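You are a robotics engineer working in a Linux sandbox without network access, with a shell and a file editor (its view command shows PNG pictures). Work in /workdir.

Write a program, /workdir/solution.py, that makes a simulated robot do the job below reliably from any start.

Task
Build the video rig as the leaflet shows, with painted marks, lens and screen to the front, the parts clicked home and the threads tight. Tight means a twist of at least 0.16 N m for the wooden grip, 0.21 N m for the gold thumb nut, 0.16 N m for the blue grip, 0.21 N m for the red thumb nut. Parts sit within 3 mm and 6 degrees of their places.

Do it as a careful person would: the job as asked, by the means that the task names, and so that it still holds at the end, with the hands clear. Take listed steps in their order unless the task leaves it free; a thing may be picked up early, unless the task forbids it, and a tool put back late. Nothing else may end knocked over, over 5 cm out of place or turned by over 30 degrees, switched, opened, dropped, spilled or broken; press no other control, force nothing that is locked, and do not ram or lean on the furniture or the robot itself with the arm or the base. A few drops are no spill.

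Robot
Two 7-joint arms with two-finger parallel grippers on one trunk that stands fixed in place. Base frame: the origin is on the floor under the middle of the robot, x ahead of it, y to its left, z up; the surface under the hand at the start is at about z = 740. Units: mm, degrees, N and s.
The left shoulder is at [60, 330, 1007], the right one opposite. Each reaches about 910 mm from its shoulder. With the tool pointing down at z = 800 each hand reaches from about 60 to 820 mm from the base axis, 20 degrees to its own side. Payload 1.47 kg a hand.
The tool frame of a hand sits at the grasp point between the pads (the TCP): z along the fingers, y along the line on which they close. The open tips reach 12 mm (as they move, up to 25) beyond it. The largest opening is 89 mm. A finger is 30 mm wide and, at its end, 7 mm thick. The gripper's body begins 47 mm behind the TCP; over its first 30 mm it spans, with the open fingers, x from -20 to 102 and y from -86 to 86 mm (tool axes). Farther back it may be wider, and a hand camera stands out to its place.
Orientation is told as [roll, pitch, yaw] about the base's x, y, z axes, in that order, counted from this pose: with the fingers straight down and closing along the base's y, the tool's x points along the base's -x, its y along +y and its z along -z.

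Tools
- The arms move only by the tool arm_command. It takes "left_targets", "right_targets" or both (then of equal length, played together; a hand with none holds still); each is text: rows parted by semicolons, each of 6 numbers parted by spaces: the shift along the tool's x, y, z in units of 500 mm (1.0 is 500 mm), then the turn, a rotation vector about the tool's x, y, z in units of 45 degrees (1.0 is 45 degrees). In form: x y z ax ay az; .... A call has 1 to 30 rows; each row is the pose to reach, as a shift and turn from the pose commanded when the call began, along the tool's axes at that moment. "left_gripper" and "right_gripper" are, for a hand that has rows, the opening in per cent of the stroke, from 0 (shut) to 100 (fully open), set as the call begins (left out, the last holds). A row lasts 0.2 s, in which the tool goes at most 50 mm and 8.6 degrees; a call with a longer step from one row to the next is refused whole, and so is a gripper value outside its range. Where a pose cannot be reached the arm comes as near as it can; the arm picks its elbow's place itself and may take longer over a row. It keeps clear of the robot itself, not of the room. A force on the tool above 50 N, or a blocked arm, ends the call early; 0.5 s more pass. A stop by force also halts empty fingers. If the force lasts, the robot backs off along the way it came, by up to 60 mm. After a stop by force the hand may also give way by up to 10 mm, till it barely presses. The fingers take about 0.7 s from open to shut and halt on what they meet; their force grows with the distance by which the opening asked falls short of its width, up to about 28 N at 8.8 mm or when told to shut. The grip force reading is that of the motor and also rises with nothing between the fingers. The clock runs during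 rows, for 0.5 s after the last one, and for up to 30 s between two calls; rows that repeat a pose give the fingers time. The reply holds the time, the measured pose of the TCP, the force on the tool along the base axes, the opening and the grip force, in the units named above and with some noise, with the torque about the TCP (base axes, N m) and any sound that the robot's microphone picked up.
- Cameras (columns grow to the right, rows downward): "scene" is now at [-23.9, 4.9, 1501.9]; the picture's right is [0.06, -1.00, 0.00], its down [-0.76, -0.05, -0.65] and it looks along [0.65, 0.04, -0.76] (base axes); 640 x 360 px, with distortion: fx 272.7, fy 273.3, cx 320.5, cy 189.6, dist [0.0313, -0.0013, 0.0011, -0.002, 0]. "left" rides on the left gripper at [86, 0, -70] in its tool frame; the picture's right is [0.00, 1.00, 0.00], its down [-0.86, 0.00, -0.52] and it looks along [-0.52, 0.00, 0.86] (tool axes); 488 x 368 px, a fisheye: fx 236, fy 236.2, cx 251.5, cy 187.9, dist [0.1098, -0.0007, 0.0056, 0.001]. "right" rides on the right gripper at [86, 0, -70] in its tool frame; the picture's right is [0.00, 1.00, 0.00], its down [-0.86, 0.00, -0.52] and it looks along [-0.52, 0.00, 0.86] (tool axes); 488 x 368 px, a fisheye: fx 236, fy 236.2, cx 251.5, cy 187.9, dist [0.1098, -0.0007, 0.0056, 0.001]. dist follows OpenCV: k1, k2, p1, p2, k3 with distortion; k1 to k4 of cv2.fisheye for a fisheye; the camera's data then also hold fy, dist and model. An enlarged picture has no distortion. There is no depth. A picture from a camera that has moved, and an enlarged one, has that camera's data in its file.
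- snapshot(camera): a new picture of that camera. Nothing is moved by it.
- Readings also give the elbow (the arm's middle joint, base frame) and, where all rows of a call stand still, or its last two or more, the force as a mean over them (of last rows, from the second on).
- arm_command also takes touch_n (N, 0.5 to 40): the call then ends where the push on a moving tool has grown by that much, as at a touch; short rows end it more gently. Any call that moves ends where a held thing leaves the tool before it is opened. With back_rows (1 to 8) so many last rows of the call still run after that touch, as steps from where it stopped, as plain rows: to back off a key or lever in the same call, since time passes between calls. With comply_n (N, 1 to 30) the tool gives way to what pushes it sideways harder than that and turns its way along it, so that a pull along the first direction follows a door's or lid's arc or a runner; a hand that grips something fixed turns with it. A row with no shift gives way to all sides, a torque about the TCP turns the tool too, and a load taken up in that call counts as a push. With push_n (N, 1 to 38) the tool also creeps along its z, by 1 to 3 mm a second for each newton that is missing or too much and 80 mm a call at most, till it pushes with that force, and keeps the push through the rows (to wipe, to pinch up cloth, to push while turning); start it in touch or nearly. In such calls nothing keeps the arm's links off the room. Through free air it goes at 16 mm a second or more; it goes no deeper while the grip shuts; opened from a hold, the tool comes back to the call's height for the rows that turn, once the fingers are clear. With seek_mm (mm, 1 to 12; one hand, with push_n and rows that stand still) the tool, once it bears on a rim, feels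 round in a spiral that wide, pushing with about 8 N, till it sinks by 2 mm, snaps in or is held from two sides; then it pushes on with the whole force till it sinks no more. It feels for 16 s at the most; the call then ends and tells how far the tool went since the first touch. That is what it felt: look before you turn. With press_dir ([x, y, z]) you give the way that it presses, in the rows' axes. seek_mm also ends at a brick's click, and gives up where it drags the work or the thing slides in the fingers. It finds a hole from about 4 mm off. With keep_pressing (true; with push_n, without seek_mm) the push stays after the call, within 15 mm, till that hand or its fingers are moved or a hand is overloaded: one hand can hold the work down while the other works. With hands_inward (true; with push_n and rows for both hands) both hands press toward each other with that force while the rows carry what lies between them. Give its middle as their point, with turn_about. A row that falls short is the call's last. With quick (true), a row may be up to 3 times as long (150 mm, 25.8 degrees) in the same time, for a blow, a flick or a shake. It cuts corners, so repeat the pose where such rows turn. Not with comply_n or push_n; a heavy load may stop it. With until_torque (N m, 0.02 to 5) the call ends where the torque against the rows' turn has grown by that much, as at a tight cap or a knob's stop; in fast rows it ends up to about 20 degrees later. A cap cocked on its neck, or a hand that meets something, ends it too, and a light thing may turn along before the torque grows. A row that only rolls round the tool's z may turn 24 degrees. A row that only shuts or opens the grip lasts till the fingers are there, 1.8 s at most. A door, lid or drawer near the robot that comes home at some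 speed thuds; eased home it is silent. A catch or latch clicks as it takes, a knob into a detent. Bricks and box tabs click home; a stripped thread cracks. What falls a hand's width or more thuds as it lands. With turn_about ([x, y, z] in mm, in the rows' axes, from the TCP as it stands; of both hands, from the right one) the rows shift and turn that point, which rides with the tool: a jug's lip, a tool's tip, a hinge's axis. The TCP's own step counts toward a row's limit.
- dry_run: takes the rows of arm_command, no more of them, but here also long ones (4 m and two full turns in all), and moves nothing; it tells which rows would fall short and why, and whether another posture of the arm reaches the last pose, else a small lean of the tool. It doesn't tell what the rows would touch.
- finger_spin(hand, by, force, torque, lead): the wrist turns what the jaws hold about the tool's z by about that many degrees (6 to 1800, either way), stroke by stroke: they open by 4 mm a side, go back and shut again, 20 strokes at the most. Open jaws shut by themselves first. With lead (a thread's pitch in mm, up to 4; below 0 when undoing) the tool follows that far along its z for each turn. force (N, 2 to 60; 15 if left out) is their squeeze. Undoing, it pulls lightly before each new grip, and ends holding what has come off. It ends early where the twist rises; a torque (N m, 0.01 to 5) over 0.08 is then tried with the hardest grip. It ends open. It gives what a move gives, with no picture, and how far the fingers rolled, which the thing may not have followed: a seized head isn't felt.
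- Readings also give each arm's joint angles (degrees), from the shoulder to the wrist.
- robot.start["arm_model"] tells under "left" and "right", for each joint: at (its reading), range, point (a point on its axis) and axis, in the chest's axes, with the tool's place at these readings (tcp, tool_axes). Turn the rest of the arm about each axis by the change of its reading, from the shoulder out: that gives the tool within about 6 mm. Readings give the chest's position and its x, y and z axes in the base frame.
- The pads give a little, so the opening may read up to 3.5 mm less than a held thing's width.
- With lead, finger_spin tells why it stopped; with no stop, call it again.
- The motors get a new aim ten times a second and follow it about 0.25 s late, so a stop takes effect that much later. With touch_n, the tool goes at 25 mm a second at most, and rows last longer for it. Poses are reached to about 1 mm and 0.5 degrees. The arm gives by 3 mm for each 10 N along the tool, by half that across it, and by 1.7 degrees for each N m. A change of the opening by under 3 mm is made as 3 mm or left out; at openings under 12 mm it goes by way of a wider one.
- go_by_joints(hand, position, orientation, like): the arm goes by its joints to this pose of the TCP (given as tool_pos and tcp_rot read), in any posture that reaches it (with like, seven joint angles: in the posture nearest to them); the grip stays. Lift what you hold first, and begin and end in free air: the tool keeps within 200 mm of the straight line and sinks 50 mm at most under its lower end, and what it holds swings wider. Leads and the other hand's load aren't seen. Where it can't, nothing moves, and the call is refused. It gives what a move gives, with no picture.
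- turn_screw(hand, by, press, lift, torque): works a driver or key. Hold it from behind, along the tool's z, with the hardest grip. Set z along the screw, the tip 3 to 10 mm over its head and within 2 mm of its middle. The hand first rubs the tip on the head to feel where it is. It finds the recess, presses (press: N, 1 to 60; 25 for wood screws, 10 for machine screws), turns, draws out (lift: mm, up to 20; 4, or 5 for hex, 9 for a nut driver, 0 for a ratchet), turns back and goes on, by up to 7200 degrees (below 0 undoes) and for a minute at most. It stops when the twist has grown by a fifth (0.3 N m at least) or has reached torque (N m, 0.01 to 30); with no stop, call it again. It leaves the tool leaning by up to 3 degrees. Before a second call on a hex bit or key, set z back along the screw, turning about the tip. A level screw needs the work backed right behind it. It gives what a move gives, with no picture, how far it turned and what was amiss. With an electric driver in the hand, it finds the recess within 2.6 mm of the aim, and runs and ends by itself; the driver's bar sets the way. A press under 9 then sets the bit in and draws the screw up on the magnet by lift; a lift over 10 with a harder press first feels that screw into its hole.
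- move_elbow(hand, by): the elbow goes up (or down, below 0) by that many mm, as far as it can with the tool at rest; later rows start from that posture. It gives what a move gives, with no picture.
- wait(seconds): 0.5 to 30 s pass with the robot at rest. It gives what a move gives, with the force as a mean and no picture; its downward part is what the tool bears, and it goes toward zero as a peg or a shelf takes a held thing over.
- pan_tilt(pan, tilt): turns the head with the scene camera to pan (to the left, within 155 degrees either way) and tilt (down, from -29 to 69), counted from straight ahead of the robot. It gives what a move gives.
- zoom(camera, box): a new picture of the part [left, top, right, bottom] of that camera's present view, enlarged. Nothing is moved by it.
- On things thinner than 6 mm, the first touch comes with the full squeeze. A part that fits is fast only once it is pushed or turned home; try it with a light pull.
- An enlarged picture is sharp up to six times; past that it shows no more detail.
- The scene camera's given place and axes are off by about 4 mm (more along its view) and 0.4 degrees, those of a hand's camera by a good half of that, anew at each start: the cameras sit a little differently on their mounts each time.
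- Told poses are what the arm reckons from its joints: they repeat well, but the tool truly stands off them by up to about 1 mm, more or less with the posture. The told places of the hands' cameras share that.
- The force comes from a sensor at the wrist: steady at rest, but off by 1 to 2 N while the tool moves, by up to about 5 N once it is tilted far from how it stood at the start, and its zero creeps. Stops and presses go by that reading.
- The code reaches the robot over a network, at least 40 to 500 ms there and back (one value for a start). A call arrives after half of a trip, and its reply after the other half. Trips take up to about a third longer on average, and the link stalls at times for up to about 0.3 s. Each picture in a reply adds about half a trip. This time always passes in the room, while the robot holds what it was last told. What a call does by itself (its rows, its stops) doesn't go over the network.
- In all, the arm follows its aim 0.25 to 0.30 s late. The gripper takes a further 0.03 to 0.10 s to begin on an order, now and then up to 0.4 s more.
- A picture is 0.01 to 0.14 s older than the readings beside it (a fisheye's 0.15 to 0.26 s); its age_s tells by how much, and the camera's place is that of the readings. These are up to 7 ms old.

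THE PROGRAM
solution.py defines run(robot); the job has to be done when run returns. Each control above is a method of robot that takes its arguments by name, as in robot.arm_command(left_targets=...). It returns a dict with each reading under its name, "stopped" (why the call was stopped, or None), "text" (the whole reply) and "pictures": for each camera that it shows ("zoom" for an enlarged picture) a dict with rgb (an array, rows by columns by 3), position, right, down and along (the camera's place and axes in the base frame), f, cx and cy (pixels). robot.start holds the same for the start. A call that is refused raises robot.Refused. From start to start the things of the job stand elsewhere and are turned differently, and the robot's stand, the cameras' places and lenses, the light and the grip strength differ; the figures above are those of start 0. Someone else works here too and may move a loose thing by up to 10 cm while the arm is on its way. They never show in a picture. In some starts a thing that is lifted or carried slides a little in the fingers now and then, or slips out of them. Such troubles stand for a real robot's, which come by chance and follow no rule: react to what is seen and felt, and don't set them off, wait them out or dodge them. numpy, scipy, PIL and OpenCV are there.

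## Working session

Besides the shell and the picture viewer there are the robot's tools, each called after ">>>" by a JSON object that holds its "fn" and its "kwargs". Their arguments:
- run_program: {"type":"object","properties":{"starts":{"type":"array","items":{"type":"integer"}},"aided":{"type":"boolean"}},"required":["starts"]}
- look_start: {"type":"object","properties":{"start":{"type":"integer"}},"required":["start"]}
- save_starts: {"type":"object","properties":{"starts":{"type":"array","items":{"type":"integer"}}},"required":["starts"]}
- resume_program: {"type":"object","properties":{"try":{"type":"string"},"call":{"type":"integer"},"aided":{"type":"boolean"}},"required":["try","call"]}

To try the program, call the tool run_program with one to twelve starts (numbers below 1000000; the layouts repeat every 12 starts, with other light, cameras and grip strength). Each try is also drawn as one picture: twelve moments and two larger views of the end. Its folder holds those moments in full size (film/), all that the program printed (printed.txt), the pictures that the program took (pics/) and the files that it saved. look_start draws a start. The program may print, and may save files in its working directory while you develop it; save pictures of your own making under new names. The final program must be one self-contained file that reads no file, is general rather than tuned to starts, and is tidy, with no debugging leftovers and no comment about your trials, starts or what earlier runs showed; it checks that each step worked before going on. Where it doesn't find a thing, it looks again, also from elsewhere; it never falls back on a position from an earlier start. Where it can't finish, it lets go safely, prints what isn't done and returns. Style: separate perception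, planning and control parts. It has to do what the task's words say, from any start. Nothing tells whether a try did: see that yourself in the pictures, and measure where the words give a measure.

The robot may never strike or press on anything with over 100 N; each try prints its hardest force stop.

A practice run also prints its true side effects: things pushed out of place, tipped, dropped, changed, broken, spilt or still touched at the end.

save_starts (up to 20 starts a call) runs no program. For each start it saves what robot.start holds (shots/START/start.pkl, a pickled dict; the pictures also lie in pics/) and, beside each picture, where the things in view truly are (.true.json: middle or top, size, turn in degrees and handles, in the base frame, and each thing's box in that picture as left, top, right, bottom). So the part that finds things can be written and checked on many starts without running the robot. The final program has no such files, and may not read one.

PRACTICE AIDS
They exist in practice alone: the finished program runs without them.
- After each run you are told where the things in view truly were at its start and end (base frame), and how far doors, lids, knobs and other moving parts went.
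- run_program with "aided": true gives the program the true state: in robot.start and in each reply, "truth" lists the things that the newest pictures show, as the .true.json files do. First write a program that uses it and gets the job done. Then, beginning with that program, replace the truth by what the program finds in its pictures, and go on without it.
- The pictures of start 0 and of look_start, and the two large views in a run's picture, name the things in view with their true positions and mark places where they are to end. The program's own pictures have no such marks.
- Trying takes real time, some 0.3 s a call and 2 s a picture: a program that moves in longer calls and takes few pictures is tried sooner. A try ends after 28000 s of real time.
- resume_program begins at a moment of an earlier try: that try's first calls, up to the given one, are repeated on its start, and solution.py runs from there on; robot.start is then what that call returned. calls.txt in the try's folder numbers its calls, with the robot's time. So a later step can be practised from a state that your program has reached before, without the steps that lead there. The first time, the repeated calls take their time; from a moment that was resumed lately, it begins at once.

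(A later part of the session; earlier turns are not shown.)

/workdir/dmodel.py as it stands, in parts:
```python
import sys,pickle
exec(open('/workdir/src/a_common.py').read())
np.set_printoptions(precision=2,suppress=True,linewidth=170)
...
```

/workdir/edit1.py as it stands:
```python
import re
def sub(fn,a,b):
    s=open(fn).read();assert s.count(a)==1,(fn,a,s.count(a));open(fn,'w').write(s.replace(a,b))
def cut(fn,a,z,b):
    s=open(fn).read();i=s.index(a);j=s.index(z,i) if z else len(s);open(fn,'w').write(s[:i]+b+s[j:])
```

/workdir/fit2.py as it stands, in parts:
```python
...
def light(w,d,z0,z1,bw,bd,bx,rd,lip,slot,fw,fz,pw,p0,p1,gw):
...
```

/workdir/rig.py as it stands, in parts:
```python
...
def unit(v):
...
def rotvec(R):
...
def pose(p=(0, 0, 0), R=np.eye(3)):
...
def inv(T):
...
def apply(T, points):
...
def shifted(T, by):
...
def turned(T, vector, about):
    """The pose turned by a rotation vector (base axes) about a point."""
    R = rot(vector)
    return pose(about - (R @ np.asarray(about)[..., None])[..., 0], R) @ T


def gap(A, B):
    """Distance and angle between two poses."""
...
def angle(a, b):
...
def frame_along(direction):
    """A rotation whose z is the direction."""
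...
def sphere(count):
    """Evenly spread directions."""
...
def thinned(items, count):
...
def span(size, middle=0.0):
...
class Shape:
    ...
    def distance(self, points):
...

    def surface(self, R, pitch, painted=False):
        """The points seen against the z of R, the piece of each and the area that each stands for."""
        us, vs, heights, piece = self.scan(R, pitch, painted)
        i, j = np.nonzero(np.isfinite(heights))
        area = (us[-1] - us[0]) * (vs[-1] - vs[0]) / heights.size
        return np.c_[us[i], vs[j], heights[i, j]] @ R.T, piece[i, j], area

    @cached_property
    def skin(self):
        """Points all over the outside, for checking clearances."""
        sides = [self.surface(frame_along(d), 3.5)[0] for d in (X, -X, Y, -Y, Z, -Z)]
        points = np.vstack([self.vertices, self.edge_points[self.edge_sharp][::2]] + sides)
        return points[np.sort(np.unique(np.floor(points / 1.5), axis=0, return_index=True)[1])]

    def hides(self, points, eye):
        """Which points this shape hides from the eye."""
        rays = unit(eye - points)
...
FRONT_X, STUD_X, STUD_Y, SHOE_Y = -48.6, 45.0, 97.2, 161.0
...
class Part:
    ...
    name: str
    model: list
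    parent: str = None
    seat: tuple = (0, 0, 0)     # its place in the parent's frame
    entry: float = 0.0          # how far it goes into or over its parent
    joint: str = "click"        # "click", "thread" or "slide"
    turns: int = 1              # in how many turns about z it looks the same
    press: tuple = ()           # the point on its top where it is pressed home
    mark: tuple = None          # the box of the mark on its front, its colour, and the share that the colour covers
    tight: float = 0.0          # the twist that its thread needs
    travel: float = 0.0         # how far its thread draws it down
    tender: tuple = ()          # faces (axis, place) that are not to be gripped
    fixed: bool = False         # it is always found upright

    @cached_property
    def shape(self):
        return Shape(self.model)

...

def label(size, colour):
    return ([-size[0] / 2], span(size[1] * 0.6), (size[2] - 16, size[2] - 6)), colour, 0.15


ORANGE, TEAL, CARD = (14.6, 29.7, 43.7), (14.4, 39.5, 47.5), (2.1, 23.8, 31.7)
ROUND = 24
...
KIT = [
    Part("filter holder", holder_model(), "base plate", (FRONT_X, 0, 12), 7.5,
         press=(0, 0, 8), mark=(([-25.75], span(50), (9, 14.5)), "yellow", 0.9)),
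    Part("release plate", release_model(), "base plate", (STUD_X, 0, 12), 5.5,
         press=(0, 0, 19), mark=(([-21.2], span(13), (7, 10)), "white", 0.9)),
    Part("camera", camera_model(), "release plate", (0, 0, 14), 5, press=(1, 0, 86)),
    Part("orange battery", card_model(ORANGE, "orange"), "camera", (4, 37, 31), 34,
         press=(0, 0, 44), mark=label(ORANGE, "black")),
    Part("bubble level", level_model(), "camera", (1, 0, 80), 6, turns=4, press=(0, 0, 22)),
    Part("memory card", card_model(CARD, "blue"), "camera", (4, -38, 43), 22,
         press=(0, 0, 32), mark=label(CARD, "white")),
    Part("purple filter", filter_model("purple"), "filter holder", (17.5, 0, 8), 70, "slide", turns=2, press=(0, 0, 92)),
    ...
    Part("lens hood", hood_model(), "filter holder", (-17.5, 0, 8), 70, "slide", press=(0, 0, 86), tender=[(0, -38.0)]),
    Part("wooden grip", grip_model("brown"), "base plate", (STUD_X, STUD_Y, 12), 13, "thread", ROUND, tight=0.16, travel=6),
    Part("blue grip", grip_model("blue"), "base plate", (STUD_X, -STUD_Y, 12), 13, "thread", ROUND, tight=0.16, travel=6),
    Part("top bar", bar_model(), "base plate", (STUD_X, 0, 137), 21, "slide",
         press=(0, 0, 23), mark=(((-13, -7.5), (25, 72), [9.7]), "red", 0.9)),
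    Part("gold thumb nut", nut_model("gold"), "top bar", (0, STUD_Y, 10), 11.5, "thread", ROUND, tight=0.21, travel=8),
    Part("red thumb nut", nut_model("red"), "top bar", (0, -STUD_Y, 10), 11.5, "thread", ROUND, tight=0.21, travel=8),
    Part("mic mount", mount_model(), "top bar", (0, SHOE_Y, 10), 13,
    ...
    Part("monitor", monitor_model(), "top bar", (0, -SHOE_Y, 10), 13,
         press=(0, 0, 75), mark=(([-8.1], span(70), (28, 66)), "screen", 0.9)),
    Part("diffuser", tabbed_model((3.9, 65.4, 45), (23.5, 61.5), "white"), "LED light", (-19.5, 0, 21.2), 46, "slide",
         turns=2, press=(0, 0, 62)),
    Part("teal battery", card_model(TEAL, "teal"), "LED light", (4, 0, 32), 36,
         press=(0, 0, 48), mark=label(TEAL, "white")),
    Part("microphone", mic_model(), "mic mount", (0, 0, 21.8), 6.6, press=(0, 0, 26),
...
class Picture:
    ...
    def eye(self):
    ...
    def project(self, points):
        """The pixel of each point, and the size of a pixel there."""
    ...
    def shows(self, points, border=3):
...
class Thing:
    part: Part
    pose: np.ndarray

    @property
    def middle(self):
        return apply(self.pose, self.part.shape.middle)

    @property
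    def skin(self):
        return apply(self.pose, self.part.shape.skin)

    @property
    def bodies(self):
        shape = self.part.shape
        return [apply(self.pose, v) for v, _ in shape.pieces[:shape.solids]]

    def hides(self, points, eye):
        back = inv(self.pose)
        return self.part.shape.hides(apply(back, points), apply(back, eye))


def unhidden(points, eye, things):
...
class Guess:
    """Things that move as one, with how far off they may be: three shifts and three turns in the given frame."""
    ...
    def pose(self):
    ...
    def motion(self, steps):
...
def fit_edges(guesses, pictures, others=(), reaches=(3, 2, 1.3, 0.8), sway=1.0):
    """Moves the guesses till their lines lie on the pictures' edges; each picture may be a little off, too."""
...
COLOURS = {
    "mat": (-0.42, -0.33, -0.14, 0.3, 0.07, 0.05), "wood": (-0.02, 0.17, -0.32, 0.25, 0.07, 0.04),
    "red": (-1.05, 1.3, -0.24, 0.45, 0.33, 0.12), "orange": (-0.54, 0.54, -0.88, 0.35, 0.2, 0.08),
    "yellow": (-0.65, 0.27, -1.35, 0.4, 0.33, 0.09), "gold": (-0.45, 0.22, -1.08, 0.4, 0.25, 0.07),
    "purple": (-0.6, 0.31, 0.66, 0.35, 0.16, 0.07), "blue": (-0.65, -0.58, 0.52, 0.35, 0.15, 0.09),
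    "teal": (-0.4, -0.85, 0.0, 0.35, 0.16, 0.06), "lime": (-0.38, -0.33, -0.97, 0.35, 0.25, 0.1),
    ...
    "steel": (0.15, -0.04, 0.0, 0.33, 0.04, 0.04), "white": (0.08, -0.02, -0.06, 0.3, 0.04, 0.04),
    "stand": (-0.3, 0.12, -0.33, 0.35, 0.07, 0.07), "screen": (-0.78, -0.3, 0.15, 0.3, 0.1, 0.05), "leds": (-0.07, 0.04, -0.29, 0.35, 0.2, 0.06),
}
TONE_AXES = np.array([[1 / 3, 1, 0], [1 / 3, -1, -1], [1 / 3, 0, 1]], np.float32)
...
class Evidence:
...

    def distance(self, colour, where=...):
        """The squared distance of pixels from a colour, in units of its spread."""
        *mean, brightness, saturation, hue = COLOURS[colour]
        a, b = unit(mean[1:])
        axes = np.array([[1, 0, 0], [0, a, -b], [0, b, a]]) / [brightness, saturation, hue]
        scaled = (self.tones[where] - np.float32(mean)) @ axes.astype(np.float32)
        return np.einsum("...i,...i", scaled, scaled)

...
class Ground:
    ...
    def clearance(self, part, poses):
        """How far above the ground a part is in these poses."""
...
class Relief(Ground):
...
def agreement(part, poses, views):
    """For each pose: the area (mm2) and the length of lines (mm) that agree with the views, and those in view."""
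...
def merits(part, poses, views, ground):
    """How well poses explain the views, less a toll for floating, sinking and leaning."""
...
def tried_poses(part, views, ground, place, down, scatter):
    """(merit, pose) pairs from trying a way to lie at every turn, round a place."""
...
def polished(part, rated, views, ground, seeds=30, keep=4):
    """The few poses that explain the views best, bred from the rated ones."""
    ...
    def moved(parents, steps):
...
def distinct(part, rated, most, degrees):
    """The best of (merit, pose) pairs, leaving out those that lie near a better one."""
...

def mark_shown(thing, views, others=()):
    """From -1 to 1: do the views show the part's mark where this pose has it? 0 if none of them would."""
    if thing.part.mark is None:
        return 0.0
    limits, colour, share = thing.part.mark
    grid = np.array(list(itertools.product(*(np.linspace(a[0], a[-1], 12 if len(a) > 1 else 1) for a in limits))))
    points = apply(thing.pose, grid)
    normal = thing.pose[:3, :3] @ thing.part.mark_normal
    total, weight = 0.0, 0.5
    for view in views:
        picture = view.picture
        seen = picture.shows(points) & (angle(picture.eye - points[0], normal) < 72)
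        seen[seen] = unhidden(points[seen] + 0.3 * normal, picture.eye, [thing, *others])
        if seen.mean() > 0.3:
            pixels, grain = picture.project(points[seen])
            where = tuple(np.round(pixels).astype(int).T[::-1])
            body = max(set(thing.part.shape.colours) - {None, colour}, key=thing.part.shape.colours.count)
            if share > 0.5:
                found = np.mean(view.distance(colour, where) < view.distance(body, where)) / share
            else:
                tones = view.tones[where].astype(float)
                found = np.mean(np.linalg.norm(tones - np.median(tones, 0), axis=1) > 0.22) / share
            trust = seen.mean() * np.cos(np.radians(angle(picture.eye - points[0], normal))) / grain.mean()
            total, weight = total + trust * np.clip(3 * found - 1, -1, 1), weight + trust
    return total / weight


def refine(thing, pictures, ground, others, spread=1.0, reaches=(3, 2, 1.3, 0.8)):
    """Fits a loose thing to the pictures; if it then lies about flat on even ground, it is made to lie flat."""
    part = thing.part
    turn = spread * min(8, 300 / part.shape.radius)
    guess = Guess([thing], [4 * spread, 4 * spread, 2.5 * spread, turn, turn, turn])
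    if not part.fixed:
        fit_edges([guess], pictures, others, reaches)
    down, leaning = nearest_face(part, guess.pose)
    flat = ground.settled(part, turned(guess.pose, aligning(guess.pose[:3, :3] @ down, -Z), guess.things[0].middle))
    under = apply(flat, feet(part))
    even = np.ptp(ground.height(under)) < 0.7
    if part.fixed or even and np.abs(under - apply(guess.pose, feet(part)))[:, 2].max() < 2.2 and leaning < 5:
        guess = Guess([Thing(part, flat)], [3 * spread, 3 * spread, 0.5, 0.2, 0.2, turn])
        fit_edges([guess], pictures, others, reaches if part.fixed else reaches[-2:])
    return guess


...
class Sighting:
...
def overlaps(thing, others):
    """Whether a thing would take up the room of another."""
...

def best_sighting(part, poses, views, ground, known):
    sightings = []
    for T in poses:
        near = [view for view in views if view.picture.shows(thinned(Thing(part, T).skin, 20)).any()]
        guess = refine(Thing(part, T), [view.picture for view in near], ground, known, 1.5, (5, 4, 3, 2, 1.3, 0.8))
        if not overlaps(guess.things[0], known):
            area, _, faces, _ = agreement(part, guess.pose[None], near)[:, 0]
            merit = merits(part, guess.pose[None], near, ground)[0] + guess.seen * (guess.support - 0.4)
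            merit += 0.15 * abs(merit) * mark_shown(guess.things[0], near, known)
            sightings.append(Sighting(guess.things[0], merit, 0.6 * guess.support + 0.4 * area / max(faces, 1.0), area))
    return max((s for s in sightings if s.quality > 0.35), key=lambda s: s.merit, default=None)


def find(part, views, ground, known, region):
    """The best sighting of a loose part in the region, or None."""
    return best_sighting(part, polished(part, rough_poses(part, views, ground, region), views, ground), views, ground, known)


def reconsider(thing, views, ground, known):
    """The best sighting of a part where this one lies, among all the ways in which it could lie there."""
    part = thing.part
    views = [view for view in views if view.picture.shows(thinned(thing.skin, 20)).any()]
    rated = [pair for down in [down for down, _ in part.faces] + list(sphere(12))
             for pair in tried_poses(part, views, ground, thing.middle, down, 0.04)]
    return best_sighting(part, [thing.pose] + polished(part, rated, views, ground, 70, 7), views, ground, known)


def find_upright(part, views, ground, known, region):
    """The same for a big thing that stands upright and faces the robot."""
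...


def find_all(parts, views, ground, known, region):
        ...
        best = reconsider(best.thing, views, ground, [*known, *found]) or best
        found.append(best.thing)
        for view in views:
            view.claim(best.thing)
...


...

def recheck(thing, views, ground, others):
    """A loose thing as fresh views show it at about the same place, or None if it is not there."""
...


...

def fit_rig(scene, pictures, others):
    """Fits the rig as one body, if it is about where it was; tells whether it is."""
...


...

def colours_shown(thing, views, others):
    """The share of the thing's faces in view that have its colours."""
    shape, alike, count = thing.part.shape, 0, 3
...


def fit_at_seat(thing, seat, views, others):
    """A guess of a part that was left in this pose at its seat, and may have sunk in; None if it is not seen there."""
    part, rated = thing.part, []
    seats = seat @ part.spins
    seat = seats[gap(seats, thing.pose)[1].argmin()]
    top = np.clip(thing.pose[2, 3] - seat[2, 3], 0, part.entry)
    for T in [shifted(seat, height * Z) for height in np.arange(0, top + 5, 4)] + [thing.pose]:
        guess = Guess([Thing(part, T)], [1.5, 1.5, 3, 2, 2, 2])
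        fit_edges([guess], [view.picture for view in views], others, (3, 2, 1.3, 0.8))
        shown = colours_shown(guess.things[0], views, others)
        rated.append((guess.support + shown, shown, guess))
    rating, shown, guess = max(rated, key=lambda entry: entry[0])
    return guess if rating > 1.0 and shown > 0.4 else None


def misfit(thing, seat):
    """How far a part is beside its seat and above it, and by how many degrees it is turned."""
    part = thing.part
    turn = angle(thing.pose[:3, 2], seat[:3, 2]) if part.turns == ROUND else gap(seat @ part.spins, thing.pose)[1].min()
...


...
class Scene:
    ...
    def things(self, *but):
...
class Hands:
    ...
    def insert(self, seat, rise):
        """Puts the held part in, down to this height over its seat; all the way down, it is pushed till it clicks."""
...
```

```bash
cd /workdir && cp -r src /tmp/src_ctx4 && cp rig.py /tmp/rig_old.py && cat > e3.py <<'E'
from edit1 import *
B='src/b_parts.py'
sub(B,"""    mark: tuple = None          # the box of the mark on its front, its colour, and the share that the colour covers
""","""    mark: tuple = None          # the box of the mark on its front, its colour (None: any contrast) and its share of the box
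""")
cut(B,"    @cached_property\n    def twins","    @cached_property\n    def mark_place",'''    def _similar(self, turns, same, slack, share):
        """Those of the turns about its middle that change its form by little; none of them repeats another."""
        found = []
        for T in turned(np.eye(4), turns, self.shape.middle):
            known = np.array([np.eye(4)] + found)[:, None, None] @ np.array(same)[:, None] @ self.spins
            if gap(known, T)[1].min() > 20 and np.mean(self.shape.distance(apply(T, self.shape.skin)) > slack) < share:
                found.append(T)
        return found

    @cached_property
    def twins(self):
        """The half turns after which only its mark tells the difference; no turn comes first."""
        return [np.eye(4)] + (self._similar(180 * np.array([Z, X, Y]), [np.eye(4)], 1, 0.06) if self.mark else [])

    @cached_property
    def lookalikes(self):
        """The turns after which it could be taken for itself at a glance."""
        return self._similar(Rotation.create_group("O").as_rotvec(degrees=True), self.twins, 4, 0.2)

''')
cut(B,"def label(","ORANGE, TEAL",'''def label(size):
    return ([-size[0] / 2], span(size[1] * 0.6), (size[2] - 16, size[2] - 6)), None, 0.15


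''')
sub(B,'''(4, 37, 31), 34,
         press=(0, 0, 44), mark=label(ORANGE, "black")),''','''(4, 37, 35.7), 29.3,
         turns=2, press=(0, 0, 44), mark=label(ORANGE)),''')
sub(B,'''press=(0, 0, 32), mark=label(CARD, "white")),''','''turns=2, press=(0, 0, 32), mark=label(CARD)),''')
sub(B,'''(4, 0, 32), 36,
         press=(0, 0, 48), mark=label(TEAL, "white")),''','''(4, 0, 33.6), 34,
         turns=2, press=(0, 0, 48), mark=label(TEAL)),''')
sub(B,'''mark=(([-8.1], span(70), (28, 66)), "screen", 0.9)),''','''mark=(([-8.1], span(60), (20.3, 29)), None, 0.25)),''')
sub(B,"(STUD_X, 0, 137), 21","(STUD_X, 0, 137.7), 20.5")
sub(B,'(STUD_X, STUD_Y, 12), 13,','(STUD_X, STUD_Y, 12.5), 12.5,')
sub(B,'(STUD_X, -STUD_Y, 12), 13,','(STUD_X, -STUD_Y, 12.5), 12.5,')
sub(B,'(0, STUD_Y, 10), 11.5','(0, STUD_Y, 10), 11.3')
sub(B,'(0, -STUD_Y, 10), 11.5','(0, -STUD_Y, 10), 11.3')

A='src/a_common.py'
sub(A,'''    """The pose turned by a rotation vector (base axes) about a point."""''','''    """The pose turned by rotation vectors (base axes) about a point."""''')

D='src/d_perception.py'
sub(D,"""    part: Part
    pose: np.ndarray

""","""    part: Part
    pose: np.ndarray
    pictures: tuple = ()        # those taken of it since it last moved

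""")

E='src/e_finding.py'
sub(E,'''    "stand": (-0.3, 0.12, -0.33, 0.35, 0.07, 0.07), "screen": (-0.78, -0.3, 0.15, 0.3, 0.1, 0.05), "leds": (-0.07, 0.04, -0.29, 0.35, 0.2, 0.06),
''','''    "stand": (-0.3, 0.12, -0.33, 0.35, 0.07, 0.07), "screen": (-0.72, -0.22, 0.11, 0.3, 0.13, 0.05),
    "leds": (-0.07, 0.04, -0.29, 0.35, 0.2, 0.06),
''')
sub(E,'''    def distance(self, colour, where=...):
        """The squared distance of pixels from a colour, in units of its spread."""
        *mean, brightness, saturation, hue = COLOURS[colour]
        a, b = unit(mean[1:])
        axes = np.array([[1, 0, 0], [0, a, -b], [0, b, a]]) / [brightness, saturation, hue]
''','''    def distance(self, colour, where=..., tint=0.0):
        """The squared distance of pixels from a colour, in units of its spread; tint allows for coloured light."""
        mean, spread = np.reshape(COLOURS[colour], (2, 3))
        a, b = unit(mean[1:])
        axes = np.array([[1, 0, 0], [0, a, -b], [0, b, a]]) / np.maximum(spread, tint)
''')
cut(E,"def mark_shown(","def refine(",'''def mark_shown(thing, views, others=()):
    """From -1 to 1: do the views show the part's mark where this pose has it? 0 if none of them would."""
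    part = thing.part
    if part.mark is None:
        return 0.0
    limits, colour, share = part.mark
    grid = np.array(list(itertools.product(*(np.linspace(a[0], a[-1], 12 if len(a) > 1 else 1) for a in limits))))
    body = max(set(part.shape.colours) - {None, colour}, key=part.shape.colours.count)
    total, weight = 0.0, 0.5
    for T, view in itertools.product(thing.pose @ part.spins, views):
        picture, points, normal = view.picture, apply(T, grid), T[:3, :3] @ part.mark_normal
        slant = angle(picture.eye - points[0], normal)
        seen = picture.shows(points) & (slant < 70)
        seen[seen] = unhidden(points[seen] + 0.3 * normal, picture.eye, [thing, *others])
        if seen.mean() > 0.3:
            pixels, grain = picture.project(points[seen])
            where = tuple(np.round(pixels).astype(int).T[::-1])
            if colour:
                found = np.mean(view.distance(colour, where, 0.15) < view.distance(body, where, 0.15))
            else:
                tones = view.tones[where].astype(float)
                found = np.mean(np.linalg.norm(tones - np.median(tones, 0), axis=1) > 0.22)
            trust = seen.mean() * np.cos(np.radians(slant)) / grain.mean()
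            total, weight = total + trust * np.clip(3 * found / share - 1, -1, 1), weight + trust
    return total / weight


''')
cut(E,"def best_sighting(","def find(",'''def showing(thing, views):
    return [view for view in views if view.picture.shows(thinned(thing.skin, 20)).any()]


def sighting_at(part, T, views, ground, known, spread=1.5):
    """The sighting that a fit from this pose leads to, or None if that is no good."""
    views = showing(Thing(part, T), views)
    guess = refine(Thing(part, T), [view.picture for view in views], ground, known, spread, (5, 4, 3, 2, 1.3, 0.8))
    area, _, faces, _ = agreement(part, guess.pose[None], views)[:, 0]
    quality = 0.6 * guess.support + 0.4 * area / max(faces, 1.0)
    if quality < 0.35 or overlaps(guess.things[0], known):
        return None
    merit = merits(part, guess.pose[None], views, ground)[0] + guess.seen * (guess.support - 0.4)
    return Sighting(guess.things[0], merit + 0.15 * abs(merit) * mark_shown(guess.things[0], views, known), quality, area)


def best_sighting(part, poses, views, ground, known):
    return max(filter(None, (sighting_at(part, T, views, ground, known) for T in poses)), key=lambda s: s.merit, default=None)


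''')
cut(E,"def reconsider(","def find_upright(",'''def reconsider(thing, views, ground, known, favour=1.0):
    """The best sighting of a part where this one lies, among all the ways in which it could lie there."""
    part, views = thing.part, showing(thing, views)
    rated = [pair for down in [down for down, _ in part.faces] + list(sphere(12))
             for pair in tried_poses(part, views, ground, thing.middle, down, 0.04)]
    best = best_sighting(part, polished(part, rated, views, ground, 70, 6), views, ground, known)
    kept = sighting_at(part, thing.pose, views, ground, known)
    if kept and (best is None or favour * kept.merit > best.merit):
        best = kept
    if best and part.lookalikes:
        poses = best.thing.pose @ part.lookalikes
        poses = shifted(poses, np.outer(ground.clearance(part, best.thing.pose) - ground.clearance(part, poses), Z))
        other = best_sighting(part, poses[np.argsort(-merits(part, poses, views, ground))[:3]], views, ground, known)
        if other and other.merit > best.merit * (favour if best is kept else 1):
            best = other
    return best


''')
sub(E,'''        found.append(best.thing)
''','''        best.thing.pictures = tuple(view.picture for view in showing(best.thing, views))
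        found.append(best.thing)
''')

T='src/e_tracking.py'
cut(T,"def recheck(","def fit_rig(",'''def recheck(thing, fresh, earlier, ground, others):
    """A loose thing as fresh views show it at about the same place, or None; earlier views help unless it has moved."""
    for views in [fresh + earlier] * bool(earlier) + [fresh]:
        best = reconsider(thing, views, ground, others, 1.12)
        latest = best if views is fresh else best and sighting_at(thing.part, best.thing.pose, fresh, ground, others, 0.4)
        if latest and latest.quality > max(0.5, best.quality - 0.22) and np.less(gap(latest.thing.pose, best.thing.pose), (4, 5)).all():
            return Thing(thing.part, latest.thing.pose, tuple(view.picture for view in showing(latest.thing, views))[:7])
    return None


def facing(thing, views, others):
    """Of the poses that differ only by the place of its mark, the one that the views bear out; and how sure that is."""
    poses = thing.pose @ thing.part.twins
    shown = np.array([mark_shown(Thing(thing.part, T), views, others) for T in poses])
    best = shown.argmax() if shown.max() > shown[0] + 0.2 else 0
    lead = shown[best] - np.delete(shown, best).max(initial=-1)
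    return poses[best], MARK_SEEN if shown[best] > 0.5 else MARK_INFERRED if lead > 0.45 else MARK_UNKNOWN


def colour_areas(thing, views, others):
    """How much of the thing's faces in view has its colours, and how much is in view."""
    shape, areas = thing.part.shape, np.zeros(2)
    for view in views:
        picture = view.picture
        points, piece, area = shape.surface(frame_along(apply(inv(thing.pose), picture.eye) - shape.middle), shape.radius / 16, True)
        points = apply(thing.pose, points)
        seen = picture.shows(points)
        seen[seen] = unhidden(points[seen], picture.eye, others)
        pixels, colours = np.round(picture.project(points[seen])[0]).astype(int), np.array(shape.colours, object)[piece[seen]]
        for colour in set(colours) - {None}:
            own = pixels[colours == colour]
            areas += area * np.array([np.sum(view.distance(colour, (own[:, 1], own[:, 0]), 0.055) < 16), len(own)])
    return areas


def colours_shown(thing, views, others):
    alike, area = colour_areas(thing, views, others)
    return alike / (area + 10)


def fit_in_hand(thing, tool, views, others):
    """A guess of a held thing, fitted to the views; it may have slid or swung between the pads."""
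    part, frame = thing.part, tool @ pose(12 * Z)
    firm, loose, scale = [1.2, 0.4, 1.2, 0.8, 2.5, 0.8], [4, 0.4, 4, 0.8, 6, 0.8], 0.2 * part.shape.radius + 2
    steps = np.random.default_rng(0).normal(0, 1, (1500, 6)) * [5, 0, 5, 0, 11, 0]
    poses = Guess([thing], loose, frame).motion(steps) @ thing.pose
    area, length, _, lines = agreement(part, poses, views)
    likely = [T for _, T in distinct(part, zip(area / scale + length - 0.1 * lines, poses), 3, 6)]
    rated = []
    for favour, spread, T in [(1.12, firm, thing.pose), (1.05, loose, thing.pose)] + [(1.0, loose, T) for T in likely]:
        guess = Guess([Thing(part, T)], spread, frame)
        fit_edges([guess], [view.picture for view in views], others, (4, 3, 2, 1.3, 0.8))
        alike, area = colour_areas(guess.things[0], views, others)
        rated.append((favour * ((2.5 * alike - 1.5 * area) / scale + 2 * guess.seen * (guess.support - 0.4)), guess))
    return max(rated, key=lambda pair: pair[0])[1]


''')
cut(T,'def colours_shown(thing, views, others):\n    """The share','def misfit(','''def fit_at_seat(thing, seat, views, others):
    """A guess of a part that was left in this pose at its seat, and may have sunk in; None if it is not seen there."""
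    part, rated = thing.part, []
    seats = seat @ part.spins
    seat = seats[gap(seats, thing.pose)[1].argmin()]
    top = np.clip(thing.pose[2, 3] - seat[2, 3], 0, part.entry)
    starts = [shifted(seat, height * Z) for height in np.arange(0, top + 5, 4)] + [thing.pose]
    for favour, spread, T in [(0.05, [0.8, 0.8, 0.6, 1, 1, 1], seat)] + [(0, [1.5, 1.5, 3, 2, 2, 2], T) for T in starts]:
        guess = Guess([Thing(part, T)], spread)
        fit_edges([guess], [view.picture for view in views], others, (3, 2, 1.3, 0.8))
        shown = colours_shown(guess.things[0], views, others)
        if min(guess.support, shown) > 0.45:
            rated.append((guess.support + shown + favour, guess))
    rating, guess = max(rated, key=lambda pair: pair[0], default=(0, None))
    return guess if rating > 1.1 else None


''')
sub(T,'''def recheck(''','''MARK_UNKNOWN, MARK_INFERRED, MARK_SEEN = range(3)


def recheck(''')
E
python3 e3.py && python3 build.py && python3 - <<'E'
import sys;sys.path.insert(0,'/workdir')
from rig import *
for p in KIT:print(p.name,len(p.twins),[tuple(np.round(rotvec(T[:3,:3])).astype(int).tolist()) for T in p.lookalikes])
E
```

```text
2796 lines
filter holder 2 []
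release plate 2 []
camera 1 []
orange battery 2 []
bubble level 1 [(180, 0, 0), (69, -69, -69), (69, -69, 69), (69, 69, 69), (-69, 69, 69)]
memory card 2 [(90, 0, 0)]
purple filter 1 [(180, 0, 0)]
yellow filter 1 [(180, 0, 0)]
lens hood 1 [(180, 0, 0), (0, 180, 0), (0, 0, 180), (90, 0, 0), (-90, 0, 0), (0, 127, 127), (0, 127, -127)]
wooden grip 1 [(180, 0, 0)]
blue grip 1 [(180, 0, 0)]
top bar 2 []
gold thumb nut 1 [(180, 0, 0)]
red thumb nut 1 [(180, 0, 0)]
mic mount 2 []
LED light 1 [(0, 0, 180)]
monitor 2 []
diffuser 1 [(180, 0, 0), (90, 0, 0), (-90, 0, 0)]
teal battery 2 [(90, 0, 0)]
microphone 1 [(180, 0, 0), (0, 0, 180), (90, 0, 0), (-90, 0, 0)]
```

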